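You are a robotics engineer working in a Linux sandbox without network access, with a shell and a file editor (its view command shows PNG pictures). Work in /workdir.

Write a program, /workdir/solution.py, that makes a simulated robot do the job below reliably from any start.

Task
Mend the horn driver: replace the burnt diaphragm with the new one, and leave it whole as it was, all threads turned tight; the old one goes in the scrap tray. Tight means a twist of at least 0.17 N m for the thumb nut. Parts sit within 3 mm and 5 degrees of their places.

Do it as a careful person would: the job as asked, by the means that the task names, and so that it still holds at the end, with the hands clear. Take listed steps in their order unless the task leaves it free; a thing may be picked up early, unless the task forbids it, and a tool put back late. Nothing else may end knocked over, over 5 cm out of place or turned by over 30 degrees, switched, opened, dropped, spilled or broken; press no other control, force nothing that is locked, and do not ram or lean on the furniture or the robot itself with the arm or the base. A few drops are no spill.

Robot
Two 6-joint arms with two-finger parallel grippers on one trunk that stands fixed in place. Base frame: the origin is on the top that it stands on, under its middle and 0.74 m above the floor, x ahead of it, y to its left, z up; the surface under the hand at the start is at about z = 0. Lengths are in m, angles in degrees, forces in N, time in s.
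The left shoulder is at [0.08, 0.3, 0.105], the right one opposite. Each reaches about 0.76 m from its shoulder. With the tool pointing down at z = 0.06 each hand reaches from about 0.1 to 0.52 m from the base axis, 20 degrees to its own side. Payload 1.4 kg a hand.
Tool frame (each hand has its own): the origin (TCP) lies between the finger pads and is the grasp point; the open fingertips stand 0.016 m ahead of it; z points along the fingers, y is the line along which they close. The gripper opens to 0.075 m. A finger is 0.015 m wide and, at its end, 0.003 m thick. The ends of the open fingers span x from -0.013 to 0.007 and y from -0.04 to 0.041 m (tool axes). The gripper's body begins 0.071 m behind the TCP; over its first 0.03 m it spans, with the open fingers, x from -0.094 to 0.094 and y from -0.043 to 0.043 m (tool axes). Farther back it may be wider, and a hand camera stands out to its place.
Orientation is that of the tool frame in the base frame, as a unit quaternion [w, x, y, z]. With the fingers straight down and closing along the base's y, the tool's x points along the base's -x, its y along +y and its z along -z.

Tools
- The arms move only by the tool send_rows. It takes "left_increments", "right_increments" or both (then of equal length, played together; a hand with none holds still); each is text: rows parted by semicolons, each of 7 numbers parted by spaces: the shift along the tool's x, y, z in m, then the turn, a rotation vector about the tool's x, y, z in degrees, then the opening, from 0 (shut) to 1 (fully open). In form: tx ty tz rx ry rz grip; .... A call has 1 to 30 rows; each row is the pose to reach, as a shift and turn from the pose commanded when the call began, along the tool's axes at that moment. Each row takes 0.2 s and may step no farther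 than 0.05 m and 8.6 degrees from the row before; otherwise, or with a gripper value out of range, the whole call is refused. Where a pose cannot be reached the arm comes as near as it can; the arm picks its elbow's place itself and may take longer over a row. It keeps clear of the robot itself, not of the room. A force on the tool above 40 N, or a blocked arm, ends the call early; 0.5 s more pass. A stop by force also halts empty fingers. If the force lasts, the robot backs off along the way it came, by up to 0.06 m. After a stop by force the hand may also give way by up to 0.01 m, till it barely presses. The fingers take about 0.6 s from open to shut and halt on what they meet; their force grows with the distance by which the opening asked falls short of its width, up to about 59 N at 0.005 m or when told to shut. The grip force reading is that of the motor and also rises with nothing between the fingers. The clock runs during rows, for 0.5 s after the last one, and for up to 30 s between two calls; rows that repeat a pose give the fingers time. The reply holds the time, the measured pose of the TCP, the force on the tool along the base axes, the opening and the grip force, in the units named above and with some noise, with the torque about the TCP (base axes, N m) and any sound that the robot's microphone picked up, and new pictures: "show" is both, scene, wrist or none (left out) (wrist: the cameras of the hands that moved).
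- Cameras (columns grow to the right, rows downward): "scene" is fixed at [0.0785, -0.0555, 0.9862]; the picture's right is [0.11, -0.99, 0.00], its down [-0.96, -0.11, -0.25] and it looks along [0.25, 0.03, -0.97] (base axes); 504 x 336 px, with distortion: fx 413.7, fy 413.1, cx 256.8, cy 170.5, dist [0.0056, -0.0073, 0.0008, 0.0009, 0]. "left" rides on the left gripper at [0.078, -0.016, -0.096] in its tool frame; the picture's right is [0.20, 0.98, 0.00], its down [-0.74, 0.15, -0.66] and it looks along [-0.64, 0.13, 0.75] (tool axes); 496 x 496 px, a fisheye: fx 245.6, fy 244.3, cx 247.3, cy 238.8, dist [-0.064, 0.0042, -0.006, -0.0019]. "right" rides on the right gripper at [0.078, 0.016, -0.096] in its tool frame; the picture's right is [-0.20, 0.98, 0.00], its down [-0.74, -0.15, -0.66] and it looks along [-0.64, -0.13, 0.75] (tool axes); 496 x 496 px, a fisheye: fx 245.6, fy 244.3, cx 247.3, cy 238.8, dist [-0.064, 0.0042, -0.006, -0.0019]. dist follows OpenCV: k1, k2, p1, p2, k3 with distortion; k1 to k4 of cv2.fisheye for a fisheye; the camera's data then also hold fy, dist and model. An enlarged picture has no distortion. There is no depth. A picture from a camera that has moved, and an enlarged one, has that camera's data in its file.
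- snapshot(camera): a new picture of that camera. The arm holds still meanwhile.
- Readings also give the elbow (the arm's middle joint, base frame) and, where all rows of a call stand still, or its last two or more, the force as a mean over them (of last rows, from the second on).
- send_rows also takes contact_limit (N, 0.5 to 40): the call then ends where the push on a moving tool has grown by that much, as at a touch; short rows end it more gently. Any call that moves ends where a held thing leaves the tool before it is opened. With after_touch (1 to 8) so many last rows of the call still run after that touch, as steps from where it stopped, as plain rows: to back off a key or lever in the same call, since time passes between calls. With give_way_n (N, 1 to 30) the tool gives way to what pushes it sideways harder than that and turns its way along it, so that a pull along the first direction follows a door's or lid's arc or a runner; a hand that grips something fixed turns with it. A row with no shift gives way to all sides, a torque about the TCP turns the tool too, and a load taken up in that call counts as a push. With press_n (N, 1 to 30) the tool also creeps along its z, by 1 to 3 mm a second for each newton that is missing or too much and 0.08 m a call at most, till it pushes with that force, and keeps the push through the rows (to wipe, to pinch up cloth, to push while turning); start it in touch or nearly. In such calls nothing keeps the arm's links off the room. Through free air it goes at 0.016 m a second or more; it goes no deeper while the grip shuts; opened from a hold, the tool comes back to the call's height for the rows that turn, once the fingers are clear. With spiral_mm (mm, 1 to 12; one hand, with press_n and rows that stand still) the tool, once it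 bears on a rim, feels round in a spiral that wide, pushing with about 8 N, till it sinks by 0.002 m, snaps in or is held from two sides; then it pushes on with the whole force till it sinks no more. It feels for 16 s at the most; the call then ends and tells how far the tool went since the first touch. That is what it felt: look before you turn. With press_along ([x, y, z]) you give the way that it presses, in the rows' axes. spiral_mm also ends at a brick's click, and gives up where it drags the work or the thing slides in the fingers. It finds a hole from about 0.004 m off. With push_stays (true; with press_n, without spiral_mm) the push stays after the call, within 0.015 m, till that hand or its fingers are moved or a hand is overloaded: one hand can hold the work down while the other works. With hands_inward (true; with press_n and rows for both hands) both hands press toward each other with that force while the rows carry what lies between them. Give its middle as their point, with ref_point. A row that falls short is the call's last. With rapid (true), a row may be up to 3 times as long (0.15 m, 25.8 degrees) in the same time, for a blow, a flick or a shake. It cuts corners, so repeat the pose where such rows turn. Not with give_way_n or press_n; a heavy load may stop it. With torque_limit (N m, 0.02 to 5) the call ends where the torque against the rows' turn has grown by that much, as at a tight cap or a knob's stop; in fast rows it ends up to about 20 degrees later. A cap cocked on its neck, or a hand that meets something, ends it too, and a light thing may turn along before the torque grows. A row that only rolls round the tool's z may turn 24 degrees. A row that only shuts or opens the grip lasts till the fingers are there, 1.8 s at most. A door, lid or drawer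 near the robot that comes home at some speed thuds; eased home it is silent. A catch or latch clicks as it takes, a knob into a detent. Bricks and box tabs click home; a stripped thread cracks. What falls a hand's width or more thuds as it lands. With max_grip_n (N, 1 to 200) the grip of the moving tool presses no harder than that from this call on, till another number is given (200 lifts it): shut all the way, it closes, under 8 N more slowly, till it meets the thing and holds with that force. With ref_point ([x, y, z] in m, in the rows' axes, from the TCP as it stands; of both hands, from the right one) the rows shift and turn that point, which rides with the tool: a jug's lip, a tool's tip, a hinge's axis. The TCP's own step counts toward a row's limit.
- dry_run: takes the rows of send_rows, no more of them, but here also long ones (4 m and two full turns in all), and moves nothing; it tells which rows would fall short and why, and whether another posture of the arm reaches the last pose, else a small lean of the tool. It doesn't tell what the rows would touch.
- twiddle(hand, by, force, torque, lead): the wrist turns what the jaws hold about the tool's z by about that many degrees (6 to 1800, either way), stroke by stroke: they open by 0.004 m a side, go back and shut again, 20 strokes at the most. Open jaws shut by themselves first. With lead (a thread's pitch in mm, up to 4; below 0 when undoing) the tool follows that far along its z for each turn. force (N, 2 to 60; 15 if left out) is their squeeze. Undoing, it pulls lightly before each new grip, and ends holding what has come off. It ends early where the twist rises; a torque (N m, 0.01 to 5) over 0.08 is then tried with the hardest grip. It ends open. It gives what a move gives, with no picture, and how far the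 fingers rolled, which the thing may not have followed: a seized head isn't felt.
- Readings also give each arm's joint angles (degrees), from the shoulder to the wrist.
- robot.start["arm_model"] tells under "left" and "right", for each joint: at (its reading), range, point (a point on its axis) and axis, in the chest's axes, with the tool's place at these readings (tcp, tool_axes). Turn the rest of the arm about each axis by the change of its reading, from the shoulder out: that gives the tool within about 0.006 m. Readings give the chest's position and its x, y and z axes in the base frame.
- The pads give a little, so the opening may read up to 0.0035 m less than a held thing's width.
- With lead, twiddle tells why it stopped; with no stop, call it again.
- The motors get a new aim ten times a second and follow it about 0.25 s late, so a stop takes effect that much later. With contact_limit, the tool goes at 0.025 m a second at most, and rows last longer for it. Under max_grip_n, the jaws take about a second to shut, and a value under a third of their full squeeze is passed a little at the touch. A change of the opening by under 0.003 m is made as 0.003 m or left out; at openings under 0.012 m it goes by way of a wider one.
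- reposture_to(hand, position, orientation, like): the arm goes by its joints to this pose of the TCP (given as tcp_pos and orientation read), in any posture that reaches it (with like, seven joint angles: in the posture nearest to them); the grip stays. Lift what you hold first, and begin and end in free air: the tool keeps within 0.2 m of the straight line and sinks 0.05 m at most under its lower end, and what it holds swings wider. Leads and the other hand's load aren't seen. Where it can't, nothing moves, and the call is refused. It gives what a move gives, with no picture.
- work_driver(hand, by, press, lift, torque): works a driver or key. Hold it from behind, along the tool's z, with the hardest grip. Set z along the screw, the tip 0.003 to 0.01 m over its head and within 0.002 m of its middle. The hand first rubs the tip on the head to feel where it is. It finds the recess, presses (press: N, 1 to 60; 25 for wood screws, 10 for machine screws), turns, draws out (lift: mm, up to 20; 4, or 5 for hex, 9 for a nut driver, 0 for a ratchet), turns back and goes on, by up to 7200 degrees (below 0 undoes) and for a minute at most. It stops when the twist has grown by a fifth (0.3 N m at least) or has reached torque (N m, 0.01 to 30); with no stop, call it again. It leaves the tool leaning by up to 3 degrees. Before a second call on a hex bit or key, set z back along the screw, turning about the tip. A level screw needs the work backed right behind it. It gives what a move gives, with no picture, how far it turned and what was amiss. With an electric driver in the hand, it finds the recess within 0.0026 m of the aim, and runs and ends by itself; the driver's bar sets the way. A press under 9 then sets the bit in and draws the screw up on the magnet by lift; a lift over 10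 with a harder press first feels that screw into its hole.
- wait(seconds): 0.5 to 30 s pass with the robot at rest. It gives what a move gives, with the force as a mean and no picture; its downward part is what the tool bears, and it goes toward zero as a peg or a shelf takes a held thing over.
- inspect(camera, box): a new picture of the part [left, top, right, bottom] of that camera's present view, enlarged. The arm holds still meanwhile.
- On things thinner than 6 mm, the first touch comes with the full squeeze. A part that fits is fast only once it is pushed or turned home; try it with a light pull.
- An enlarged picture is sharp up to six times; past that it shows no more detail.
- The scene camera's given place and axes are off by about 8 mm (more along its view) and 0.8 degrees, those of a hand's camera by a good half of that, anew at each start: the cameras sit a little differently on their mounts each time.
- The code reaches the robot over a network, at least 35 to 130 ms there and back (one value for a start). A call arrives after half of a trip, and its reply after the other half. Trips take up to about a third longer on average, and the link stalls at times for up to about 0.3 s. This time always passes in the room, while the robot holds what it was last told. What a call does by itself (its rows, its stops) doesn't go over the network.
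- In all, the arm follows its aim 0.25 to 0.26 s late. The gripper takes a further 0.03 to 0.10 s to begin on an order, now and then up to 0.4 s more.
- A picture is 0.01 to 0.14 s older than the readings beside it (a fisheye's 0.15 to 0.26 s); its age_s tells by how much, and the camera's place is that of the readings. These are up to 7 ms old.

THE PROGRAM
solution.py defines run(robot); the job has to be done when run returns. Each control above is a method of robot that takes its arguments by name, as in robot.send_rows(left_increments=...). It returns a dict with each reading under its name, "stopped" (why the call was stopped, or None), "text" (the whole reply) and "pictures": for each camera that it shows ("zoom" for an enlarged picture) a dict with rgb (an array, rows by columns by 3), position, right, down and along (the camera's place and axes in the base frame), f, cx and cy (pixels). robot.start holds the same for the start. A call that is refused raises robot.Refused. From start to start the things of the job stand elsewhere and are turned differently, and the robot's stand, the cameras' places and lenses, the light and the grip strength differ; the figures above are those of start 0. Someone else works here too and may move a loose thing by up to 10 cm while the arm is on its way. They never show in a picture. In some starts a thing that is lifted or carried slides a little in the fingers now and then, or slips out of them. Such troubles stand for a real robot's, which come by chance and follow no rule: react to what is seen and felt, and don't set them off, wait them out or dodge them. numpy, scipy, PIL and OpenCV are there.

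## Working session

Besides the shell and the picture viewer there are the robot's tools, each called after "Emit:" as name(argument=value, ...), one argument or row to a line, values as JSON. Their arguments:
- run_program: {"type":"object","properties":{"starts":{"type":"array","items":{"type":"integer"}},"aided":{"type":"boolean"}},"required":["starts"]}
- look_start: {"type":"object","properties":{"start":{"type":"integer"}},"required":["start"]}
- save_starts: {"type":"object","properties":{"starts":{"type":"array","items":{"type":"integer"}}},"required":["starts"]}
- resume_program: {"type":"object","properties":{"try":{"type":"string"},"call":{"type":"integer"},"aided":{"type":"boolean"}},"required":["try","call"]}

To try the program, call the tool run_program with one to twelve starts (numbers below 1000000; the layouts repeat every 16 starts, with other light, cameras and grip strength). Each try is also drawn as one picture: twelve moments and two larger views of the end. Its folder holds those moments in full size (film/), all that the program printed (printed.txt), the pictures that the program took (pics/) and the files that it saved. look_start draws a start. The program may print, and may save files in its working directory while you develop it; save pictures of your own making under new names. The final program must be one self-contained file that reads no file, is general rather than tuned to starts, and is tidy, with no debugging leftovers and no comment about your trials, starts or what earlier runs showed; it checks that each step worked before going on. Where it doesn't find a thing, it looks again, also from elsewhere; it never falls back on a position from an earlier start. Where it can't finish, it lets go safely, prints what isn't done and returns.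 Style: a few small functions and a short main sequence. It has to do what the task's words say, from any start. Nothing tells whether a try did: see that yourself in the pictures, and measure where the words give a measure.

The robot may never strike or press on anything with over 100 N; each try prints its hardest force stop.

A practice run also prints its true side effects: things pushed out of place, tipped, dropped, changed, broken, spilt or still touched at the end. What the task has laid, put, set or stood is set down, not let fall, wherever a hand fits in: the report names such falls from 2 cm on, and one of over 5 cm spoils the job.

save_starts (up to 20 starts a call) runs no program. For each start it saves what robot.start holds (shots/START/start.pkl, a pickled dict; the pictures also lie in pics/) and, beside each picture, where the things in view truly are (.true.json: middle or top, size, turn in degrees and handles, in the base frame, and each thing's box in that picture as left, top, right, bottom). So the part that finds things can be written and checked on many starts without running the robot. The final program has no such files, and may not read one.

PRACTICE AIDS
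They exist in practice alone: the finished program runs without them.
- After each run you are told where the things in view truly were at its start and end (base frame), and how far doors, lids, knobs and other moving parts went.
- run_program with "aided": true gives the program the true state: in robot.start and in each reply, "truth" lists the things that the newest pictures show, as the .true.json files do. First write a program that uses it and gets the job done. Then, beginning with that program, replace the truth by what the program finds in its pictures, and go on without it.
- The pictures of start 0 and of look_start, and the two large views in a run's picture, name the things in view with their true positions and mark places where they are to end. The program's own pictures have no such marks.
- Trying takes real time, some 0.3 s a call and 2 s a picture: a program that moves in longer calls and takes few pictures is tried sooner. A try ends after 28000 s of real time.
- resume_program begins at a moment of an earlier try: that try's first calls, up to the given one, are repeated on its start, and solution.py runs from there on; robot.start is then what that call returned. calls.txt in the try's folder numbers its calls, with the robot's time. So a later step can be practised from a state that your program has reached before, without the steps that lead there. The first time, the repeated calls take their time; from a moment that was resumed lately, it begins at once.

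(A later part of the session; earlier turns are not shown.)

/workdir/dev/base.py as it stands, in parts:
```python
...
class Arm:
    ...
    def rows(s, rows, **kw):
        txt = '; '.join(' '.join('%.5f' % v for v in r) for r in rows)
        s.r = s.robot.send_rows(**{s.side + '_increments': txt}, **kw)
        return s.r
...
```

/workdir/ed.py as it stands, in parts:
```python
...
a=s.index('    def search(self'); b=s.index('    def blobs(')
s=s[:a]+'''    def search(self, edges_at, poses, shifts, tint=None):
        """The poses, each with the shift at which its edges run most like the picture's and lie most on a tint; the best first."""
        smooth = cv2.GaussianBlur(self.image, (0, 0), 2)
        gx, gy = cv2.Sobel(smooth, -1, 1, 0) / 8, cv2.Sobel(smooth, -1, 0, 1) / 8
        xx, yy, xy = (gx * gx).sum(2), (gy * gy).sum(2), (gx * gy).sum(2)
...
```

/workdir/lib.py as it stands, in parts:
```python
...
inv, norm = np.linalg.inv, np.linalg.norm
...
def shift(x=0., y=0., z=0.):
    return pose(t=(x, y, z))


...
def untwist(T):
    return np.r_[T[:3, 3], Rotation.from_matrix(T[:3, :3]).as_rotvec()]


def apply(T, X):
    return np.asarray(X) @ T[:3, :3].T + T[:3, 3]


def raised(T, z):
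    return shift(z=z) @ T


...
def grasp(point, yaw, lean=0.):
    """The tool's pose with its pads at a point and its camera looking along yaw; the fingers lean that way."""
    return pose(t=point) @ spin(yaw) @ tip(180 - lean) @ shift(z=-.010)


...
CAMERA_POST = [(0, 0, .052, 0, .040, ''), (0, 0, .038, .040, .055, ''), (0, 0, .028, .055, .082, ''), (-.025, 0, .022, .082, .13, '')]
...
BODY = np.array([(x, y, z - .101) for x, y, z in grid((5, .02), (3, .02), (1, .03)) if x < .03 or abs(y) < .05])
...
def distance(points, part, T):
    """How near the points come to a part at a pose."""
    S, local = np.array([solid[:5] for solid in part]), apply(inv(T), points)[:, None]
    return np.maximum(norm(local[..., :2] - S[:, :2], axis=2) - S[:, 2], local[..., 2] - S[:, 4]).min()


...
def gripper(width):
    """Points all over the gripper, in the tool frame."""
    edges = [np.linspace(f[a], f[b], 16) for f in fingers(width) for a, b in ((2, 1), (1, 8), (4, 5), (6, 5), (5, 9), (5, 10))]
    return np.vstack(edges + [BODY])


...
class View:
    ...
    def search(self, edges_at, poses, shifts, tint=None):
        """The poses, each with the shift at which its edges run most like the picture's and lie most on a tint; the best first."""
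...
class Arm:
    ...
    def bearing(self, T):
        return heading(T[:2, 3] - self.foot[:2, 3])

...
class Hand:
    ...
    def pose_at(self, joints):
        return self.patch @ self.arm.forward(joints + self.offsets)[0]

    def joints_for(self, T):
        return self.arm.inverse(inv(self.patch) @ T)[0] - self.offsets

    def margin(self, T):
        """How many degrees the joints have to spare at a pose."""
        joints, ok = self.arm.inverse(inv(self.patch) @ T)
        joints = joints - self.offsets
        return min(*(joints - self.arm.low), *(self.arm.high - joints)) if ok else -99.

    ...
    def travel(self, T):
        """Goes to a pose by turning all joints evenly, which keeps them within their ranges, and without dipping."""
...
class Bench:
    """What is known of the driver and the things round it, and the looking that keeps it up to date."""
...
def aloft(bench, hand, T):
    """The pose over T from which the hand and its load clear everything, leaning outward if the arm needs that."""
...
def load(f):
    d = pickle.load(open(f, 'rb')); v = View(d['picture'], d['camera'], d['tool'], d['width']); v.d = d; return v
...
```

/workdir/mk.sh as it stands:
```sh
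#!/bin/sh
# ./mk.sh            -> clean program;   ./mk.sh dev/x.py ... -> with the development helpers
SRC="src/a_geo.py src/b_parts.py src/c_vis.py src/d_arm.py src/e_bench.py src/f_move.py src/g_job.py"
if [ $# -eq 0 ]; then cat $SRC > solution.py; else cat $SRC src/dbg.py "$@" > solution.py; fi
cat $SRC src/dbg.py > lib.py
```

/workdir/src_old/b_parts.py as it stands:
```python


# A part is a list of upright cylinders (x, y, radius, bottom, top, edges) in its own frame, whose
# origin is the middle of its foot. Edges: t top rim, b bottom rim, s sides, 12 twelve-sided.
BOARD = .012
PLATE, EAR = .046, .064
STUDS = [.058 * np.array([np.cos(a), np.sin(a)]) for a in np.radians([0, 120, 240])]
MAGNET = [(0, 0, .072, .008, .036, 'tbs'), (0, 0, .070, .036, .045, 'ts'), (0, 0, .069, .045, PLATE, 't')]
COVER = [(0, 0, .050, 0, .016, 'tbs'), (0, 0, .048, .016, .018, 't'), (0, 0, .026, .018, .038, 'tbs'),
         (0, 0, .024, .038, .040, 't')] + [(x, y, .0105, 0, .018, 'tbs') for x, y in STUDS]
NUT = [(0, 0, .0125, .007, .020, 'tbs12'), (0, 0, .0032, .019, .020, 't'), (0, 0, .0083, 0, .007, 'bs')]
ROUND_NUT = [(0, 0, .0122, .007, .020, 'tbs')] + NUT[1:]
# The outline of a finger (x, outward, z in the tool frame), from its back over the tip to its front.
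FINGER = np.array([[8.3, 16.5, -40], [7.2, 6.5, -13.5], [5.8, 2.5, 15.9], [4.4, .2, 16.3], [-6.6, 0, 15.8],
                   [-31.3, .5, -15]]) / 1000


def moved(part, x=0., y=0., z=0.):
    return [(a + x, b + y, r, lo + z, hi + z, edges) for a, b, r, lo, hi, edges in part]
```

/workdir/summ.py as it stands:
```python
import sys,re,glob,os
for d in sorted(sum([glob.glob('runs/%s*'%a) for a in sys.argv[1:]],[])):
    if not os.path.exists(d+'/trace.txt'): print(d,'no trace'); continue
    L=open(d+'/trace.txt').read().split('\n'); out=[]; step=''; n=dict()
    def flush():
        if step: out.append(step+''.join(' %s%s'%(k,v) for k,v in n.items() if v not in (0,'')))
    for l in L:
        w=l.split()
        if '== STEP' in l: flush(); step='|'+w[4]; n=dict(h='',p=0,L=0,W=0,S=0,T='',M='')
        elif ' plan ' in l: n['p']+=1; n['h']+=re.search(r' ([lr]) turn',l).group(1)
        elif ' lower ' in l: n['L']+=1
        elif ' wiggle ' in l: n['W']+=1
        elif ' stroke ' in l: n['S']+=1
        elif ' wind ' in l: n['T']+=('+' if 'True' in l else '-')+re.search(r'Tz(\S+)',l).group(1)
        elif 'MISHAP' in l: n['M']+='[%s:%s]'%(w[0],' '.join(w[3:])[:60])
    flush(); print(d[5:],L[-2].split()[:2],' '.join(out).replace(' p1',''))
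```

```bash
cd /workdir; python3 summ.py 038 | cut -c1-900; for s in 19 22 18; do echo == $s; n=$(grep -n "does not get where" runs/038_start$s/trace.txt | tail -7 | head -1 | cut -d: -f1); sed -n "$((n-16)),$((n+8))p" runs/038_start$s/trace.txt | cut -c1-190; done
```

```text
038_start18 ['1021', '1561'] |1 |2 hr S13 M[88:test drop] |3 hl S13 M[149:test drop] |4 hr S13 M[217:test drop] |5 hl L1 M[245:test drop] |6 hrr p2 L1 M[286:test drop] |7 hll p2 L1 M[361:test drop] |8 hll p2 L1 M[424:test drop] |9 hrrrrr p5 L3 S13 T+0.43 M[497:test drop][543:the thumb nut 1 is not where it was] |10 hllllllll p8 L4 W6 S13 T+0.46 M[679:test drop][697:the thumb nut 2 is not where it was][720:the left hand does not get where it should] |11 hrrrrrrrrr p9 M[896:the right hand does not get where it should][913:the right hand does not get where it should][930:the right hand does not get where it should][947:the right hand does not get where it should][964:the right hand does not get where it should][981:the right hand does not get where it should][998:the right hand does not get where it should][1015:the right hand does not get where it should]
038_start19 ['518', '698'] |1 |2 hr S13 M[89:test drop] |3 hl S13 M[152:test drop] |4 hr S13 M[210:test drop] |5 hrr p2 L1 M[245:test drop] |6 hrr p2 L1 M[307:test drop] |7 hrrrrrrrr p8 M[393:the right hand does not get where it should][410:the right hand does not get where it should][427:the right hand does not get where it should][444:the right hand does not get where it should][461:the right hand does not get where it should][478:the right hand does not get where it should][495:the right hand does not get where it should][512:the right hand does not get where it should]
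038_start22 ['1079', '1639'] |1 M[7:the driver is not in view] |2 hl S13 M[88:test drop] |3 hl S13 M[145:test drop] |4 hr S13 M[224:test drop] |5 hr L1 M[265:test drop] |6 hrr p2 L1 M[303:test drop] |7 hll p2 L1 M[378:test drop] |8 hrr p2 L1 M[446:test drop] |9 hlllll p5 L3 S13 T+0.50 M[524:test drop] |10 hlllllll p7 L3 S13 T+0.53 M[692:the left hand does not get where it should][719:test drop] |11 hrrrrrrrrr p9 L1 M[892:test drop][957:the right hand does not get where it should][979:the right hand does not get where it should][1001:the right hand does not get where it should][1019:the right hand does not get where it should][1037:the right hand does not get where it should][1055:the right hand does not get where it should][1073:the right hand does not get where it should]
== 19
 376  552   note burnt diaphragm on the bench [345.8 -266.9 16.9] t0.0 y-56.2
 379  556   grip 75 r [339.0 -249.4 163.8] F[ 0.  -0.6 -0.9] Tz0.03 w75.0 
 381  557   cal r 0.79 [-0.0 -0.0 0.1]
 382  557   tray [342.9 -264.3 12.0] t0.0 y84.8
 382  557 == CP 6 call 382
 382  557 == STEP 7 put_on new diaphragm
 382  557  plan new diaphragm r turn 50 lean 0 [126.6 149.1 6.9] t17.6 y140.5
 385  567   grip 75 r [121.4 150.5 124.8] F[ 0.4 -0.3  1.3] Tz-0.02 w75.0 
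 388  569   fit new diaphragm on the bench f77 0.97 d[-3.7 3.2 5.1] [122.9 152.3 12.0] t18.1 y140.6
 388  569   note new diaphragm on the bench [122.9 152.3 12.0] t18.1 y140.6
 393  574  MISHAP the right hand does not get where it should
 399  580  RECOVERED l [266.7 306.2 155.9] F[0.6 0.  1. ] Tz-0.01 w75.0  r [120.7 147.2 78.6] F[0.5 0.4 0.6] Tz-0.02 w75.0 
 399  580  plan new diaphragm r turn 50 lean 0 [122.9 152.3 12.0] t18.1 y140.6
 402  584   grip 75 r [116.8 151.7 131.5] F[-0.3  0.7  0.3] Tz-0.02 w75.0 
 405  587   fit new diaphragm on the bench f78 0.96 d[0.1 -0.1 -0.1] [123.1 152.2 11.9] t18.1 y140.6
 405  587   note new diaphragm on the bench [123.1 152.2 11.9] t18.1 y140.6
 410  591  MISHAP the right hand does not get where it should
 416  597  RECOVERED l [265.7 306.5 155.6] F[ 0.3 -0.2  0.7] Tz0.03 w75.0  r [115.9 154.7 81.5] F[-0.7 -1.1 -0.2] Tz-0.01 w75.0 
 416  597  plan new diaphragm r turn 50 lean 0 [123.1 152.2 11.9] t18.1 y140.6
 419  601   grip 75 r [116.6 152.9 131.0] F[-0.5  2.4  0.9] Tz0.01 w75.0 
 422  604   fit new diaphragm on the bench f79 0.95 d[-0.2 -0.3 0.3] [122.9 151.9 12.2] t18.0 y140.6
 422  604   note new diaphragm on the bench [122.9 151.9 12.2] t18.0 y140.6
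 427  608  MISHAP the right hand does not get where it should
 433  614  RECOVERED l [265.3 306.3 155.6] F[0.6 0.2 0.4] Tz0.04 w75.0  r [116.5 153.4 78.8] F[-1.  -1.9 -1.2] Tz-0.01 w75.0 
 433  614  plan new diaphragm r turn 50 lean 0 [122.9 151.9 12.2] t18.0 y140.6
== 22
 919 1446   pull True 28.4: 29.2/1 29.1/-0 31.7/-1
 922 1448   fit thumb nut 3 in the hand f248 0.83 d[-0.6 1.1 -0.1] [181.0 -147.4 43.0] t178.0 y165.5
 922 1448   held [-6.0 0.2 0.4] [33.42 -1.29] r [176.1 -145.6 40.0] F[-0.8 -0.5 -1. ] Tz0.01 w22.7 
 927 1459  set_down [202.0 -112.0 30.1] t108.3 y-8.3
 930 1462   fit thumb nut 3 in the hand f249 0.87 d[-0.0 -0.0 0.1] [200.5 -110.9 61.0] t108.7 y-13.4
 930 1462   held [-6.0 0.3 0.3] [33.42 -1.29] r [204.8 -112.9 64.7] F[ 1.  -1.2 -0.3] Tz0.01 w22.7 
 935 1468   lower -0.9 from [0.1 0.6 8.8] to [2.1 -1.0 -0.9] r [208.4 -114.7 33.0] F[-1.4 -0.3  4.4] Tz-0.01 w22.7 
 937 1470   grip 36 r [210.8 -114.8 34.7] F[ 0.   0.8 -0.9] Tz0.00 w35.6 
 937 1470   note thumb nut 3 on the bench [204.1 -113.1 29.2] t107.2 y-5.7
 940 1472   fit thumb nut 3 on the bench f250 0.15 None
 941 1472   fit thumb nut 3 on the bench f253 0.73 d[-2.5 2.0 -5.7] [201.6 -111.1 23.5] t91.9 y72.6
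 941 1472   note thumb nut 3 on the bench [201.6 -111.1 23.5] t91.9 y72.6
 941 1472  plan thumb nut 3 r turn -78 lean 56 [201.6 -111.1 23.5] t91.9 y72.6
 944 1485   grip 42 r [218.6 -117.9 131.4] F[-1.  -0.1  0.1] Tz0.00 w41.6 
 947 1488   fit thumb nut 3 on the bench f255 0.71 d[-3.3 0.9 -0.0] [198.3 -110.2 23.4] t90.9 y66.6
 947 1488   note thumb nut 3 on the bench [198.3 -110.2 23.4] t90.9 y66.6
 957 1498  MISHAP the right hand does not get where it should
 963 1504   STOP r [200.1 -126.3 52.1] F[0.9 0.  0.4] Tz0.01 w51.0 stopped in row 1 (right hand): the force on the tool passed its limit at 50 N (the readings are from after the stop); the c
 963 1504  RECOVERED l [278.9 302.2 160.6] F[0.7 0.5 0.3] Tz0.06 w59.7  r [200.1 -126.3 52.1] F[0.9 0.  0.4] Tz0.01 w51.0 stopped in row 1 (right hand): the force on the tool passed its limi
 963 1504  plan thumb nut 3 r turn -79 lean 55 [198.3 -110.2 23.4] t90.9 y68.3
 966 1509   grip 42 r [216.1 -118.1 131.0] F[-0.2 -0.8 -1.5] Tz-0.03 w41.8 
 969 1512   fit thumb nut 3 on the bench f256 0.50 d[0.3 0.1 0.5] [198.6 -110.1 23.9] t91.5 y70.7
 969 1512   note thumb nut 3 on the bench [198.6 -110.1 23.9] t91.5 y70.7
 979 1522  MISHAP the right hand does not get where it should
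 985 1529   STOP r [198.5 -127.6 56.7] F[-0.5 -0.5 -0.1] Tz0.00 w48.6 stopped in row 1 (right hand): the force on the tool passed its limit at 50 N (the readings are from after the stop); th
== 18
 878 1409 == CP 10 call 878
 878 1409 == STEP 11 screw_on thumb nut 3
 878 1409  plan thumb nut 3 r turn 0 lean 0 [157.9 -222.9 3.6] t9.1 y8.5
 882 1420   grip 42 r [153.6 -220.6 131.0] F[ 1.4 -0.1  0.1] Tz0.05 w41.5 
 885 1422   fit thumb nut 3 on the bench f187 0.60 d[2.4 -0.4 2.2] [160.3 -223.3 5.9] t0.5 y10.8
 885 1422   note thumb nut 3 on the bench [160.3 -223.3 5.9] t0.0 y10.8
 885 1422  plan thumb nut 3 r turn 0 lean 0 [160.3 -223.3 5.9] t0.0 y10.8
 888 1426   grip 42 r [159.6 -224.6 126.5] F[-1.7  0.4 -1. ] Tz-0.01 w41.5 
 891 1428   fit thumb nut 3 on the bench f188 0.50 d[-1.3 0.5 -0.9] [159.0 -222.7 5.0] t0.3 y12.2
 891 1428   note thumb nut 3 on the bench [159.0 -222.7 5.0] t0.0 y12.2
 896 1433  MISHAP the right hand does not get where it should
 902 1440  RECOVERED l [280.0 300.8 160.1] F[ 1.3 -0.9  0.1] Tz-0.02 w47.5  r [159.0 -223.7 86.5] F[-0.4 -0.1  0.1] Tz-0.03 w53.5 
 902 1440  plan thumb nut 3 r turn 0 lean 0 [159.0 -222.7 5.0] t0.0 y10.8
 905 1443   grip 42 r [160.1 -223.1 126.9] F[ 0.7 -0.4 -0.4] Tz0.01 w41.5 
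 908 1446   fit thumb nut 3 on the bench f189 0.51 d[0.3 0.2 0.4] [159.3 -222.5 5.4] t0.3 y11.3
 908 1446   note thumb nut 3 on the bench [159.3 -222.5 5.4] t0.0 y11.3
 913 1450  MISHAP the right hand does not get where it should
 919 1457  RECOVERED l [280.1 301.4 160.0] F[ 0.5 -0.2  0.5] Tz-0.01 w59.5  r [159.8 -223.4 89.0] F[0.4 0.7 0.1] Tz0.00 w53.5 
 919 1457  plan thumb nut 3 r turn 0 lean 0 [159.3 -222.5 5.4] t0.0 y10.8
 922 1461   grip 42 r [159.7 -222.4 126.8] F[ 0.4 -0.5 -0.7] Tz0.00 w41.5 
 925 1463   fit thumb nut 3 on the bench f190 0.52 d[0.4 -0.9 -0.4] [159.7 -223.5 4.9] t0.3 y11.4
 925 1463   note thumb nut 3 on the bench [159.7 -223.5 4.9] t0.0 y11.4
 930 1468  MISHAP the right hand does not get where it should
 936 1475  RECOVERED l [279.8 302.2 160.2] F[ 1.1  0.  -0.2] Tz0.02 w71.5  r [158.9 -221.9 87.0] F[ 0.  -1.1  0.5] Tz-0.02 w53.5 
 936 1475  plan thumb nut 3 r turn 0 lean 0 [159.7 -223.5 4.9] t0.0 y10.8
```

```bash
cd /workdir && cat > dev/x_dry.py <<'E'

def dry(hand, poses):
    origin = inv(hand.read_pose); rows = []
    for T in poses:
        s = untwist(origin @ T)
        rows.append(' '.join(f'{v:.5f}' for v in (*s[:3], *np.degrees(s[3:]), 1)))
    return hand.robot.dry_run(**{hand.side + '_increments': '; '.join(rows)})
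def run(robot):
    b = Bench(robot); L, R = b.hands
    for h in b.hands: h.travel(h.home)
    for h, xy, turn, lean in ((R, (.107, .147), 50, 0), (R, (.152, -.226), 0, 0), (R, (.25, 0), 0, 0), (L, (.107, .147), 24, 24)):
        yaw = h.arm.bearing(shift(*xy)) + turn
        mid = grasp([.25, xy[1] / 2 + h.home[1, 3] / 2, .16], yaw / 2, 10)
        r = dry(h, [mid] + [grasp([*xy, z], yaw, lean) for z in np.arange(.14, .01, -.02)])
        print(xy, {k: v for k, v in r.items() if k != 'pictures'})
E
./mk.sh dev/x_dry.py
```

```text
(no output)
```

Emit:
resume_program(
  try="038_start19",
  call=2,
)

```text
start 19: the program crashed; ended at 4 s after 0 calls; force stops 0; side effects: none; picture: runs/039_start19/film.png
truly, at the start (base frame, m): horn driver magnet middle [0.325, -0.057, 0.05], turned -110.0 degrees; new diaphragm middle [0.107, 0.147, 0.019], turned -135.0 degrees; back cover middle [0.334, -0.061, 0.078], turned -110.0 degrees; thumb nut middle [0.379, -0.078, 0.086], turned -110.0 degrees; thumb nut middle [0.315, 0.0, 0.086], turned -110.0 degrees; thumb nut middle [0.28, -0.094, 0.086], turned -110.0 degrees; scrap top [0.33, -0.245, 0.016], turned -90.0 degrees; orange band t-shirt middle [0.394, 0.395, 0.04], its own corners (two of the hem, then the upper outer ends) [[0.396, 0.325, 0.001], [0.362, 0.404, 0.002], [0.491, 0.406, 0.001], [0.324, 0.337, 0.001]], the middle of its top edge [0.451, 0.468, 0.009], 16% lying open; scrap tray middle [0.33, -0.245, 0.025], turned -90.0 degrees; yellow patch lead middle [0.391, -0.395, 0.003]; yellow patch plug middle [0.257, -0.381, 0.007], turned -101.0 degrees; green patch lead middle [0.391, -0.46, 0.003]; yellow patch plug middle [0.257, -0.409, 0.007], turned -167.0 degrees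; green patch plug middle [0.257, -0.446, 0.007], turned -127.0 degrees; green patch plug middle [0.257, -0.474, 0.007], turned -100.0 degrees; horn driver leaflet middle [0.608, -0.048, 0.133], turned -107.0 degrees
truly, at the end (base frame, m): horn driver magnet middle [0.325, -0.057, 0.05], turned -110.0 degrees; new diaphragm middle [0.107, 0.147, 0.019], turned -135.0 degrees; back cover middle [0.334, -0.061, 0.078], turned -110.0 degrees; thumb nut middle [0.379, -0.078, 0.086], turned -110.0 degrees; thumb nut middle [0.315, 0.0, 0.086], turned -110.0 degrees; thumb nut middle [0.28, -0.094, 0.086], turned -110.0 degrees; scrap top [0.33, -0.245, 0.016], turned -90.0 degrees; scrap tray middle [0.33, -0.245, 0.025], turned -90.0 degrees; yellow patch plug middle [0.257, -0.381, 0.007], turned -101.0 degrees; yellow patch plug middle [0.257, -0.409, 0.007], turned -167.0 degrees; orange band t-shirt middle [0.394, 0.395, 0.04], its own corners (two of the hem, then the upper outer ends) [[0.396, 0.325, 0.001], [0.362, 0.404, 0.002], [0.491, 0.406, 0.001], [0.324, 0.337, 0.001]], the middle of its top edge [0.451, 0.468, 0.009], 16% lying open; green patch plug middle [0.257, -0.446, 0.007], turned -127.0 degrees; yellow patch lead middle [0.391, -0.395, 0.003]; green patch plug middle [0.257, -0.474, 0.007], turned -100.0 degrees; green patch lead middle [0.391, -0.46, 0.003]; blue patch lead middle [0.05, -0.465, 0.003]
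Traceback (most recent call last):
  File "solution.py", line 1371, in run
    b = Bench(robot); L, R = b.hands
  File "solution.py", line 610, in __init__
    self.robot, self.hands = robot, [Hand(robot, side) for side in LOOKOUTS]
                                     ~~~~^^^^^^^^^^^^^
  File "solution.py", line 418, in __init__
    self.lens = robot.start['pictures'][side]
                ~~~~~~~~~~~~~~~~~~~~~~~^^^^^^
KeyError: 'left'
```

Emit:
run_program(
  starts=[19],
  aided=true,
)

```text
start 19: the program ran to its end; ended at 4 s after 6 calls; force stops 0; side effects: none; picture: runs/040_start19/film.png
truly, at the start (base frame, m): horn driver magnet middle [0.325, -0.057, 0.05], turned -110.0 degrees; new diaphragm middle [0.107, 0.147, 0.019], turned -135.0 degrees; back cover middle [0.334, -0.061, 0.078], turned -110.0 degrees; thumb nut middle [0.379, -0.078, 0.086], turned -110.0 degrees; thumb nut middle [0.315, 0.0, 0.086], turned -110.0 degrees; thumb nut middle [0.28, -0.094, 0.086], turned -110.0 degrees; scrap top [0.33, -0.245, 0.016], turned -90.0 degrees; orange band t-shirt middle [0.394, 0.395, 0.04], its own corners (two of the hem, then the upper outer ends) [[0.396, 0.325, 0.001], [0.362, 0.404, 0.002], [0.491, 0.406, 0.001], [0.324, 0.337, 0.001]], the middle of its top edge [0.451, 0.468, 0.009], 16% lying open; scrap tray middle [0.33, -0.245, 0.025], turned -90.0 degrees; yellow patch lead middle [0.391, -0.395, 0.003]; yellow patch plug middle [0.257, -0.381, 0.007], turned -101.0 degrees; green patch lead middle [0.391, -0.46, 0.003]; yellow patch plug middle [0.257, -0.409, 0.007], turned -167.0 degrees; green patch plug middle [0.257, -0.446, 0.007], turned -127.0 degrees; green patch plug middle [0.257, -0.474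, 0.007], turned -100.0 degrees; horn driver leaflet middle [0.608, -0.048, 0.133], turned -107.0 degrees
truly, at the end (base frame, m): horn driver magnet middle [0.325, -0.057, 0.05], turned -110.0 degrees; new diaphragm middle [0.107, 0.147, 0.019], turned -135.0 degrees; back cover middle [0.334, -0.061, 0.078], turned -110.0 degrees; thumb nut middle [0.379, -0.078, 0.086], turned -110.0 degrees; thumb nut middle [0.315, 0.0, 0.086], turned -110.0 degrees; thumb nut middle [0.28, -0.094, 0.086], turned -110.0 degrees; scrap top [0.33, -0.245, 0.016], turned -90.0 degrees; scrap tray middle [0.33, -0.245, 0.025], turned -90.0 degrees; yellow patch plug middle [0.257, -0.381, 0.007], turned -101.0 degrees; yellow patch plug middle [0.257, -0.409, 0.007], turned -167.0 degrees; orange band t-shirt middle [0.394, 0.395, 0.04], its own corners (two of the hem, then the upper outer ends) [[0.396, 0.325, 0.001], [0.362, 0.404, 0.002], [0.491, 0.406, 0.001], [0.324, 0.337, 0.001]], the middle of its top edge [0.451, 0.468, 0.009], 16% lying open; green patch plug middle [0.257, -0.446, 0.007], turned -127.0 degrees; yellow patch lead middle [0.391, -0.395, 0.003]; green patch plug middle [0.257, -0.474, 0.007], turned -100.0 degrees; green patch lead middle [0.391, -0.46, 0.003]; blue patch lead middle [0.05, -0.465, 0.003]
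 -110.0, 'tilt': 0, 'foot_top_z': [0.012, 0.088]}, {'name': 'new diaphragm', 'centre': [0.107, 0.147, 0.019], 'size': [0.058, 0.058, 0.021], 'yaw': -135.0, 'tilt': 18, 'foot_top_z': [-0.004, 0.042]}, {'name': 'back cover', 'centre': [0.334, -0.061, 0.078], 'size': [0.121, 0.119, 0.04], 'yaw': -110.0, 'tilt': 0, 'foot_top_z': [0.058, 0.098]}, {'name': 'thumb nut', 'centre': [0.379, -0.078, 0.086], 'size': [0.025, 0.025, 0.02], 'yaw': -110.0, 'tilt': 0, 'foot_top_z': [0.076, 0.096]}, {'name': 'thumb nut', 'centre': [0.315, 0.0, 0.086], 'size': [0.025, 0.025, 0.02], 'yaw': -110.0, 'tilt': 0, 'foot_top_z': [0.076, 0.096]}, {'name': 'thumb nut', 'centre': [0.28, -0.094, 0.086], 'size': [0.025, 0.025, 0.02], 'yaw': -110.0, 'tilt': 0, 'foot_top_z': [0.076, 0.096]}, {'name': 'scrap', 'top': [0.33, -0.245, 0.016], 'size': [0.114, 0.094], 'yaw': -90.0}, {'name': 'scrap tray', 'centre': [0.33, -0.245, 0.025], 'size': [0.12, 0.1, 0.025], 'yaw': -90.0, 'tilt': 0, 'foot_top_z': [0.012, 0.037]}, {'name': 'yellow patch plug', 'centre': [0.257, -0.381, 0.007], 'size': [0.014, 0.014, 0.074], 'yaw': -101.0, 'tilt': 90, 'foot_top_z': [0.0, 0.014]}, {'name': 'yellow patch plug', 'centre': [0.257, -0.409, 0.007], 'size': [0.014, 0.014, 0.074], 'yaw': -167.0, 'tilt': 90, 'foot_top_z': [0.0, 0.014]}, {'name': 'orange band t-shirt', 'centre': [0.394, 0.395, 0.04], 'corners': [[0.329, 0.468, 0.002], [0.282, 0.32, 0.01], [0.488, 0.37, 0.002], [0.478, 0.473, 0.021]], 'top_z': 0.141, 'own_corners': [[0.396, 0.325, 0.001], [0.362, 0.404, 0.002], [0.491, 0.406, 0.001], [0.324, 0.337, 0.001]], 'lies_open': 0.16, 'neck': [0.451, 0.468, 0.009]}, {'name': 'green patch plug', 'centre': [0.257, -0.446, 0.007], 'size': [0.014, 0.014, 0.074], 'yaw': -127.0, 'tilt': 90, 'foot_top_z': [0.0, 0.014]}, {'name': 'yellow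 patch lead', 'centre': [0.391, -0.395, 0.003], 'corners': [[0.292, -0.381, 0.007], [0.292, -0.409, 0.007], [0.48, -0.405, 0.002], [0.482, -0.383, 0.002]], 'top_z': 0.007}, {'name': 'green patch plug', 'centre': [0.257, -0.474, 0.007], 'size': [0.014, 0.014, 0.074], 'yaw': -100.0, 'tilt': 90, 'foot_top_z': [0.0, 0.014]}, {'name': 'green patch lead', 'centre': [0.391, -0.46, 0.003], 'corners': [[0.292, -0.446, 0.007], [0.292, -0.474, 0.007], [0.482, -0.472, 0.002], [0.481, -0.449, 0.002]], 'top_z': 0.007}, {'name': 'red patch lead', 'centre': [0.05, 0.445, 0.003], 'corners': [[-0.048, 0.459, 0.007], [-0.048, 0.431, 0.007], [0.143, 0.44, 0.002], [0.141, 0.456, 0.002]], 'top_z': 0.007}]}
```

```bash
cd /workdir && sed "s/'truth'.*//" runs/040_start19/printed.txt | cut -c1-1600
```

```text
(0.107, 0.147) {'stopped': None, 'text': 'right hand would fall short: row 2, 3, 4, 5, 6, 7, 8 (row 2: joint 4 at its end (1 is at the shoulder); short by 0.098 m and 25.0 degrees; no clear posture reaches the last pose from here; it does with the tool turned by [11.0, 10.0, 0.0] degrees about the base axes)', 'right hand would fall short': 'row 2, 3, 4, 5, 6, 7, 8 (row 2: joint 4 at its end (1 is at the shoulder); short by 0.098 m and 25.0 degrees; no clear posture reaches the last pose from here; it does with the tool turned by [11.0, 10.0, 0.0] degrees about the base axes)', 
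(0.152, -0.226) {'stopped': None, 'text': "right hand would fall short: row 6, 7, 8 (row 6: the arm would meet the robot's body; short by 0.019 m and 0.0 degrees; no clear posture reaches the last pose from here; it does with the tool turned by [-30.0, 3.0, 0.0] degrees about the base axes)", 'right hand would fall short': "row 6, 7, 8 (row 6: the arm would meet the robot's body; short by 0.019 m and 0.0 degrees; no clear posture reaches the last pose from here; it does with the tool turned by [-30.0, 3.0, 0.0] degrees about the base axes)", 
(0.25, 0) {'stopped': None, 'text': 'every row is in reach', 'every row is in reach': '', 
(0.107, 0.147) {'stopped': None, 'text': 'every row is in reach', 'every row is in reach': '', 
```

```bash
cd /workdir && cat > dev/x_dry.py <<'E'

def dry(hand, poses):
    origin = inv(hand.read_pose); rows = []
    for T in poses:
        s = untwist(origin @ T)
        rows.append(' '.join(f'{v:.5f}' for v in (*s[:3], *np.degrees(s[3:]), .6)))
    return hand.robot.dry_run(**{hand.side + '_increments': '; '.join(rows)})
def run(robot):
    b = Bench(robot); L, R = b.hands; rng = np.random.default_rng(0); out = []
    for h in b.hands: h.travel(h.home)
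    while len(out) < 1400:
        h = b.hands[len(out) % 2]
        xy = rng.uniform([.04, -.3], [.24, .3]); z = rng.uniform(.012, .1)
        turn, lean = rng.uniform(-110, 110), rng.uniform(-36, 36) if rng.random() < .4 else rng.uniform(-8, 24)
        T = grasp([*xy, z], h.arm.bearing(shift(*xy)) + turn, lean)
        if h.margin(T) < 2 or distance(apply(T, gripper(.045)), CAMERA_POST, np.eye(4)) < 0: continue
        up = aloft(b, h, raised(T, .05)); q = h.joints_for(up)
        if h.margin(up) < 1: continue
        way = [h.pose_at(j) for j in np.linspace(h.aim, q, 5)[1:]] + [h.pose_at(j) for j in np.linspace(q, h.joints_for(T), 4)[1:]]
        try: text = dry(h, way)['text']
        except robot.Refused as e: text = 'REFUSED ' + str(e)
        out.append((h.side, T, turn, lean, text))
    pickle.dump(out, open('dry.pkl', 'wb'))
E
./mk.sh dev/x_dry.py
```

```text
(no output)
```

Emit:
run_program(
  starts=[19],
  aided=true,
)

```text
start 19: the program ran to its end; ended at 96 s after 1402 calls; force stops 0; side effects: none; picture: runs/041_start19/film.png
truly, at the start (base frame, m): horn driver magnet middle [0.325, -0.057, 0.05], turned -110.0 degrees; new diaphragm middle [0.107, 0.147, 0.019], turned -135.0 degrees; back cover middle [0.334, -0.061, 0.078], turned -110.0 degrees; thumb nut middle [0.379, -0.078, 0.086], turned -110.0 degrees; thumb nut middle [0.315, 0.0, 0.086], turned -110.0 degrees; thumb nut middle [0.28, -0.094, 0.086], turned -110.0 degrees; scrap top [0.33, -0.245, 0.016], turned -90.0 degrees; orange band t-shirt middle [0.394, 0.395, 0.04], its own corners (two of the hem, then the upper outer ends) [[0.396, 0.325, 0.001], [0.362, 0.404, 0.002], [0.491, 0.406, 0.001], [0.324, 0.337, 0.001]], the middle of its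 top edge [0.451, 0.468, 0.009], 16% lying open; scrap tray middle [0.33, -0.245, 0.025], turned -90.0 degrees; yellow patch lead middle [0.391, -0.395, 0.003]; yellow patch plug middle [0.257, -0.381, 0.007], turned -101.0 degrees; green patch lead middle [0.391, -0.46, 0.003]; yellow patch plug middle [0.257, -0.409, 0.007], turned -167.0 degrees; green patch plug middle [0.257, -0.446, 0.007], turned -127.0 degrees; green patch plug middle [0.257, -0.474, 0.007], turned -100.0 degrees; horn driver leaflet middle [0.608, -0.048, 0.133], turned -107.0 degrees
truly, at the end (base frame, m): horn driver magnet middle [0.325, -0.057, 0.05], turned -110.0 degrees; new diaphragm middle [0.107, 0.147, 0.019], turned -135.0 degrees; back cover middle [0.334, -0.061, 0.078], turned -110.0 degrees; thumb nut middle [0.379, -0.078, 0.086], turned -110.0 degrees; thumb nut middle [0.315, 0.0, 0.086], turned -110.0 degrees; thumb nut middle [0.28, -0.094, 0.086], turned -110.0 degrees; scrap top [0.33, -0.245, 0.016], turned -90.0 degrees; scrap tray middle [0.33, -0.245, 0.025], turned -90.0 degrees; yellow patch plug middle [0.257, -0.381, 0.007], turned -101.0 degrees; yellow patch plug middle [0.257, -0.409, 0.007], turned -167.0 degrees; orange band t-shirt middle [0.394, 0.395, 0.04], its own corners (two of the hem, then the upper outer ends) [[0.396, 0.325, 0.001], [0.362, 0.404, 0.002], [0.491, 0.406, 0.001], [0.324, 0.337, 0.001]], the middle of its top edge [0.451, 0.468, 0.009], 16% lying open; green patch plug middle [0.257, -0.446, 0.007], turned -127.0 degrees; yellow patch lead middle [0.391, -0.395, 0.003]; green patch plug middle [0.257, -0.474, 0.007], turned -100.0 degrees; green patch lead middle [0.391, -0.46, 0.003]; blue patch lead middle [0.05, -0.465,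 0.003]
```

```bash
cd /workdir && cat > t63.py <<'E'
from lib import *
import re,collections
D=pickle.load(open('runs/041_start19/dry.pkl','rb'))
c=collections.Counter()
for side,T,turn,lean,text in D:
    m=re.search(r'\(row \d+: ([^;]*);',text); c[(m.group(1) if m else text[:60], '7 (' in text, 'no clear' in text)]+=1
for k,v in c.most_common(): print(v,k)
im=np.full((700,900,3),255,np.uint8)
for side,T,turn,lean,text in D:
    s=1 if side=='left' else -1
    x,y=T[0,3],T[1,3]*s
    col=(0,160,0) if 'every' in text else (0,0,255) if '7 (' in text else (255,0,0)
    cv2.circle(im,(int(450-y*1300),int(550-x*1800)),3,col,-1)
for x,y in ((.08,.3),(.08,-.3),(0,0)): cv2.circle(im,(int(450-y*1300),int(550-x*1800)),8,(0,0,0),2)
cv2.imwrite('v/a.png',im)
E
python3 t63.py
```

```text
1084 ('every row is in reach', False, False)
252 ("the arm would meet the robot's body", True, True)
28 ('the arm would meet the other arm', True, True)
10 ('joint 4 at its end (1 is at the shoulder)', True, False)
7 ('joint 4 at its end (1 is at the shoulder)', True, True)
6 ('joint 6 at its end (1 is at the shoulder)', True, False)
5 ('joint 6 at its end (1 is at the shoulder)', True, True)
3 ('the arm would meet the other arm', True, False)
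1 ('joint 4, 6 at its end (1 is at the shoulder)', True, True)
1 ('joint 4, 6 at its end (1 is at the shoulder)', True, False)
1 ('the arm would meet the other arm', False, False)
1 ("the arm would meet the robot's body", True, False)
1 ('joint 4 at its end (1 is at the shoulder)', False, False)
```

View /workdir/v/a.png

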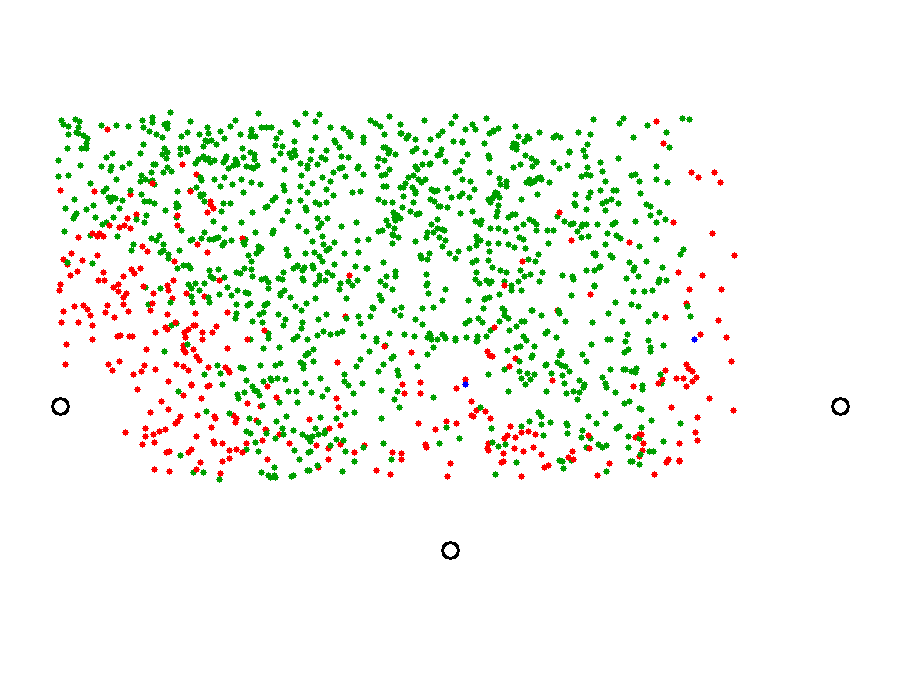

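```bash
cd /workdir && cat > t64.py <<'E'
from lib import *
import re
from scipy.optimize import minimize
D=[d for d in pickle.load(open('runs/041_start19/dry.pkl','rb')) if 'every' in d[4] or ('would meet' in d[4] and 'no clear' in d[4])]
y=np.array(['every' not in d[4] for d in D]); other=np.array(['other arm' in d[4] for d in D])
G=gripper(.045)
Ts=np.array([d[1] for d in D]); s=np.array([1 if d[0]=='left' else -1 for d in D])
def world(P): return np.einsum('nij,kj->nki',Ts[:,:3,:3],P)+Ts[:,None,:3,3]
def cyl(W,x,y,r,h): return np.maximum(np.hypot(W[...,0]-x,W[...,1]-np.reshape(y,(-1,1)))-r,W[...,2]-h).min(1)
for name,P in (('body',BODY),('grip',G)):
    W=world(P)
    def d(p): return np.array([cyl(W,.08+p[6],.3*s,p[0],p[1]),cyl(W,.08,-.3*s,p[2],p[3]),cyl(W,p[4],0*s,p[5],9)])
    def loss(p): return np.logaddexp(0,np.where(y,1,-1)*d(p).min(0)/.005).sum()
    r=minimize(loss,[.05,.12,.06,.2,0,.04,0],method='Powell'); p=r.x; m=d(p).min(0); k=d(p).argmin(0)
    np.set_printoptions(precision=3)
    print(name,p,r.fun,'errors',((m<0)!=y).sum(),len(y))
    for th in (0,.005,.01,.015,.02,.03): print('  th',th,'missed',[(y&(m>th)&(k==i)).sum() for i in range(3)],'lost',[(~y&(m<th)&(k==i)).sum() for i in range(3)])
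    for i in np.where(y&(m>.012))[0]: print('   ',D[i][0],Ts[i,:3,3],'%.0f %.0f'%D[i][2:4],d(p)[:,i],re.search(r'\((row.*?);.*?;',D[i][4]).group(0))
E
python3 t64.py
```

```text
body [ 0.049  0.156  0.083  0.141  0.001  0.014 -0.007] 486.6496008654375 errors 172 1364
  th 0 missed [np.int64(42), np.int64(17), np.int64(22)] lost [np.int64(46), np.int64(16), np.int64(29)]
  th 0.005 missed [np.int64(34), np.int64(13), np.int64(14)] lost [np.int64(57), np.int64(22), np.int64(36)]
  th 0.01 missed [np.int64(23), np.int64(8), np.int64(10)] lost [np.int64(75), np.int64(35), np.int64(52)]
  th 0.015 missed [np.int64(18), np.int64(5), np.int64(6)] lost [np.int64(92), np.int64(46), np.int64(68)]
  th 0.02 missed [np.int64(13), np.int64(4), np.int64(5)] lost [np.int64(122), np.int64(52), np.int64(83)]
  th 0.03 missed [np.int64(6), np.int64(1), np.int64(2)] lost [np.int64(176), np.int64(79), np.int64(117)]
    left [0.141 0.189 0.041] -93 -2 [0.021 0.299 0.104] (row 7: the arm would meet the robot's body; short by 0.021 m and 0.0 degrees;
    right [ 0.071 -0.165  0.062] 77 1 [0.023 0.305 0.064] (row 7: the arm would meet the robot's body; short by 0.014 m and 0.0 degrees;
    right [ 0.05  -0.14   0.028] -101 -2 [0.047 0.297 0.074] (row 7: the arm would meet the robot's body; short by 0.025 m and 0.0 degrees;
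    right [ 0.094 -0.216  0.107] 82 7 [0.014 0.338 0.114] (row 5: the arm would meet the robot's body; short by 0.012 m and 8.0 degrees;
    right [ 0.122 -0.143  0.028] 104 3 [0.053 0.291 0.064] (row 7: the arm would meet the robot's body; short by 0.005 m and 0.0 degrees;
    left [ 0.062 -0.143  0.031] 91 -11 [0.333 0.014 0.085] (row 7: the arm would meet the robot's body; short by 0.029 m and 1.0 degrees;
    right [ 0.123 -0.201  0.102] -78 9 [0.013 0.341 0.109] (row 7: the arm would meet the robot's body; short by 0.003 m and 1.0 degrees;
    right [0.052 0.146 0.053] 73 14 [0.326 0.013 0.08 ] (row 7: the arm would meet the robot's body; short by 0.021 m and 0.0 degrees;
    right [ 0.081 -0.156  0.054] -82 23 [0.035 0.312 0.08 ] (row 6: the arm would meet the robot's body; short by 0.004 m and 0.0 degrees;
    left [0.099 0.17  0.058] 57 3 [0.02  0.313 0.118] (row 7: the arm would meet the robot's body; short by 0.007 m and 0.0 degrees;
    left [0.056 0.164 0.061] 67 18 [0.022 0.297 0.098] (row 7: the arm would meet the robot's body; short by 0.016 m and 0.0 degrees;
    left [0.108 0.195 0.035] 4 -33 [0.015 0.249 0.111] (row 7: the arm would meet the robot's body; short by 0.023 m and 5.0 degrees;
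    right [0.099 0.187 0.079] -19 18 [0.298 0.015 0.061] (row 4: the arm would meet the other arm; short by 0.013 m and 1.0 degrees;
    right [0.108 0.032 0.069] 63 -8 [0.213 0.071 0.014] (row 7: the arm would meet the robot's body; short by 0.004 m and 0.0 degrees;
    right [ 0.051 -0.17   0.027] 66 -1 [0.023 0.31  0.068] (row 6: the arm would meet the robot's body; short by 0.02 m and 0.0 degrees;
    right [ 0.1   -0.17   0.052] 64 2 [0.021 0.277 0.077] (row 7: the arm would meet the robot's body; short by 0.023 m and 0.0 degrees;
    right [ 0.059 -0.156  0.05 ] -45 12 [0.02  0.272 0.079] (row 7: the arm would meet the robot's body; short by 0.014 m and 0.0 degrees;
    left [0.067 0.142 0.029] -75 -1 [0.046 0.283 0.042] (row 7: the arm would meet the robot's body; short by 0.016 m and 0.0 degrees;
    right [0.055 0.094 0.053] 86 -34 [0.29  0.068 0.024] (row 4: the arm would meet the robot's body; short by 0.023 m and 6.0 degrees;
    left [0.072 0.149 0.027] -78 22 [0.037 0.295 0.064] (row 6: the arm would meet the robot's body; short by 0.018 m and 0.0 degrees;
    left [ 0.101 -0.183  0.091] -24 16 [0.297 0.029 0.101] (row 4: the arm would meet the other arm; short by 0.009 m and 1.0 degrees;
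    right [ 0.059 -0.175  0.04 ] -86 17 [0.016 0.33  0.104] (row 6: the arm would meet the robot's body; short by 0.013 m and 0.0 degrees;
    left [ 0.204 -0.208  0.027] -61 33 [0.38  0.026 0.217] (row 6: the arm would meet the other arm; short by 0.014 m and 1.0 degrees;
    right [0.123 0.034 0.039] 70 -3 [0.227 0.077 0.017] (row 7: the arm would meet the robot's body; short by 0.019 m and 0.0 degrees;
    left [0.111 0.198 0.105] -77 7 [0.017 0.31  0.107] (row 7: the arm would meet the robot's body; short by 0.003 m and 1.0 degrees;
    left [0.061 0.144 0.055] -73 10 [0.038 0.288 0.047] (row 7: the arm would meet the robot's body; short by 0.006 m and 0.0 degrees;
    right [0.05  0.168 0.102] 58 16 [0.325 0.023 0.096] (row 7: the arm would meet the other arm; short by 0.008 m and 1.0 degrees;
    left [ 0.238 -0.159  0.028] -58 16 [0.344 0.049 0.211] (row 6: the arm would meet the other arm; short by 0.008 m and 1.0 degrees;
    right [ 0.087 -0.035  0.03 ] -29 -26 [0.147 0.1   0.032] (row 6: the arm would meet the robot's body; short by 0.006 m and 1.0 degrees;
    right [ 0.054 -0.16   0.054] -92 -29 [0.032 0.315 0.106] (row 6: the arm would meet the robot's body; short by 0.004 m and 0.0 degrees;
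    left [0.092 0.036 0.05 ] 15 -21 [0.14  0.101 0.025] (row 7: the arm would meet the robot's body; short by 0.006 m and 1.0 degrees;
    left [0.112 0.171 0.072] -100 1 [0.026 0.312 0.082] (row 7: the arm would meet the robot's body; short by 0.003 m and 0.0 degrees;
    right [ 0.117 -0.155  0.022] 61 33 [0.02  0.302 0.134] (row 7: the arm would meet the robot's body; short by 0.024 m and 0.0 degrees;
    left [ 0.052 -0.091  0.023] -34 24 [0.204 0.04  0.02 ] (row 7: the arm would meet the robot's body; short by 0.011 m and 0.0 degrees;
    left [0.087 0.023 0.026] 17 10 [0.101 0.138 0.014] (row 6: the arm would meet the robot's body; short by 0.014 m and 0.0 degrees;
grip [ 0.091  0.097  0.104  0.079  0.001  0.013 -0.025] 372.3113063216449 errors 162 1364
  th 0 missed [np.int64(50), np.int64(16), np.int64(22)] lost [np.int64(37), np.int64(10), np.int64(27)]
  th 0.005 missed [np.int64(27), np.int64(10), np.int64(13)] lost [np.int64(55), np.int64(21), np.int64(35)]
  th 0.01 missed [np.int64(12), np.int64(5), np.int64(9)] lost [np.int64(84), np.int64(26), np.int64(47)]
  th 0.015 missed [np.int64(8), np.int64(4), np.int64(7)] lost [np.int64(119), np.int64(43), np.int64(67)]
  th 0.02 missed [np.int64(3), np.int64(3), np.int64(4)] lost [np.int64(147), np.int64(60), np.int64(82)]
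  th 0.03 missed [np.int64(1), np.int64(1), np.int64(1)] lost [np.int64(207), np.int64(96), np.int64(109)]
    left [0.132 0.171 0.084] -29 18 [0.023 0.292 0.107] (row 7: the arm would meet the robot's body; short by 0.006 m and 0.0 degrees;
    right [ 0.122 -0.143  0.028] 104 3 [0.014 0.27  0.065] (row 7: the arm would meet the robot's body; short by 0.005 m and 0.0 degrees;
    left [ 0.21  -0.186  0.05 ] 105 -12 [0.343 0.049 0.208] (row 7: the arm would meet the other arm; short by 0.022 m and 3.0 degrees;
    right [ 0.079 -0.086  0.043] -84 36 [0.063 0.222 0.012] (row 5: the arm would meet the robot's body; short by 0.012 m and 0.0 degrees;
    right [0.052 0.146 0.053] 73 14 [0.285 0.016 0.081] (row 7: the arm would meet the robot's body; short by 0.021 m and 0.0 degrees;
    right [0.207 0.191 0.026] -105 -11 [0.346 0.028 0.209] (row 6: the arm would meet the other arm; short by 0.021 m and 2.0 degrees;
    left [0.108 0.195 0.035] 4 -33 [0.016 0.229 0.112] (row 7: the arm would meet the robot's body; short by 0.023 m and 5.0 degrees;
    right [0.108 0.032 0.069] 63 -8 [0.177 0.054 0.015] (row 7: the arm would meet the robot's body; short by 0.004 m and 0.0 degrees;
    right [0.055 0.094 0.053] 86 -34 [0.246 0.047 0.025] (row 4: the arm would meet the robot's body; short by 0.023 m and 6.0 degrees;
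    right [ 0.186 -0.21   0.065] 15 12 [0.017 0.319 0.203] (row 6: the arm would meet the robot's body; short by 0.009 m and 0.0 degrees;
    left [0.199 0.273 0.04 ] -25 -9 [0.02  0.386 0.264] (row 7: the arm would meet the robot's body; short by 0.003 m and 0.0 degrees;
    right [ 0.101 -0.173  0.065] 31 7 [0.013 0.272 0.087] (row 7: the arm would meet the robot's body; short by 0.015 m and 0.0 degrees;
    left [0.08  0.145 0.083] -20 21 [0.016 0.263 0.076] (row 6: the arm would meet the robot's body; short by 0.005 m and 0.0 degrees;
    left [ 0.204 -0.208  0.027] -61 33 [0.347 0.013 0.218] (row 6: the arm would meet the other arm; short by 0.014 m and 1.0 degrees;
    right [0.123 0.034 0.039] 70 -3 [0.189 0.057 0.018] (row 7: the arm would meet the robot's body; short by 0.019 m and 0.0 degrees;
    left [0.061 0.144 0.055] -73 10 [0.014 0.267 0.048] (row 7: the arm would meet the robot's body; short by 0.006 m and 0.0 degrees;
    left [ 0.238 -0.159  0.028] -58 16 [0.312 0.027 0.212] (row 6: the arm would meet the other arm; short by 0.008 m and 1.0 degrees;
    left [0.2   0.3   0.054] -22 2 [0.026 0.438 0.283] (row 7: the arm would meet the robot's body; short by 0.019 m and 0.0 degrees;
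    right [ 0.087 -0.035  0.03 ] -29 -26 [0.107 0.08  0.033] (row 6: the arm would meet the robot's body; short by 0.006 m and 1.0 degrees;
    right [ 0.199 -0.199  0.084] -5 23 [0.014 0.335 0.2  ] (row 7: the arm would meet the robot's body; short by 0.006 m and 0.0 degrees;
    left [0.092 0.036 0.05 ] 15 -21 [0.102 0.08  0.026] (row 7: the arm would meet the robot's body; short by 0.006 m and 1.0 degrees;
    left [0.112 0.171 0.072] -100 1 [0.015 0.292 0.083] (row 7: the arm would meet the robot's body; short by 0.003 m and 0.0 degrees;
    left [ 0.052 -0.091  0.023] -34 24 [0.164 0.025 0.021] (row 7: the arm would meet the robot's body; short by 0.011 m and 0.0 degrees;
    left [0.087 0.023 0.026] 17 10 [0.06  0.117 0.015] (row 6: the arm would meet the robot's body; short by 0.014 m and 0.0 degrees;
    left [0.165 0.187 0.08 ] -2 12 [0.031 0.292 0.173] (row 7: the arm would meet the robot's body; short by 0.01 m and 0.0 degrees;
```

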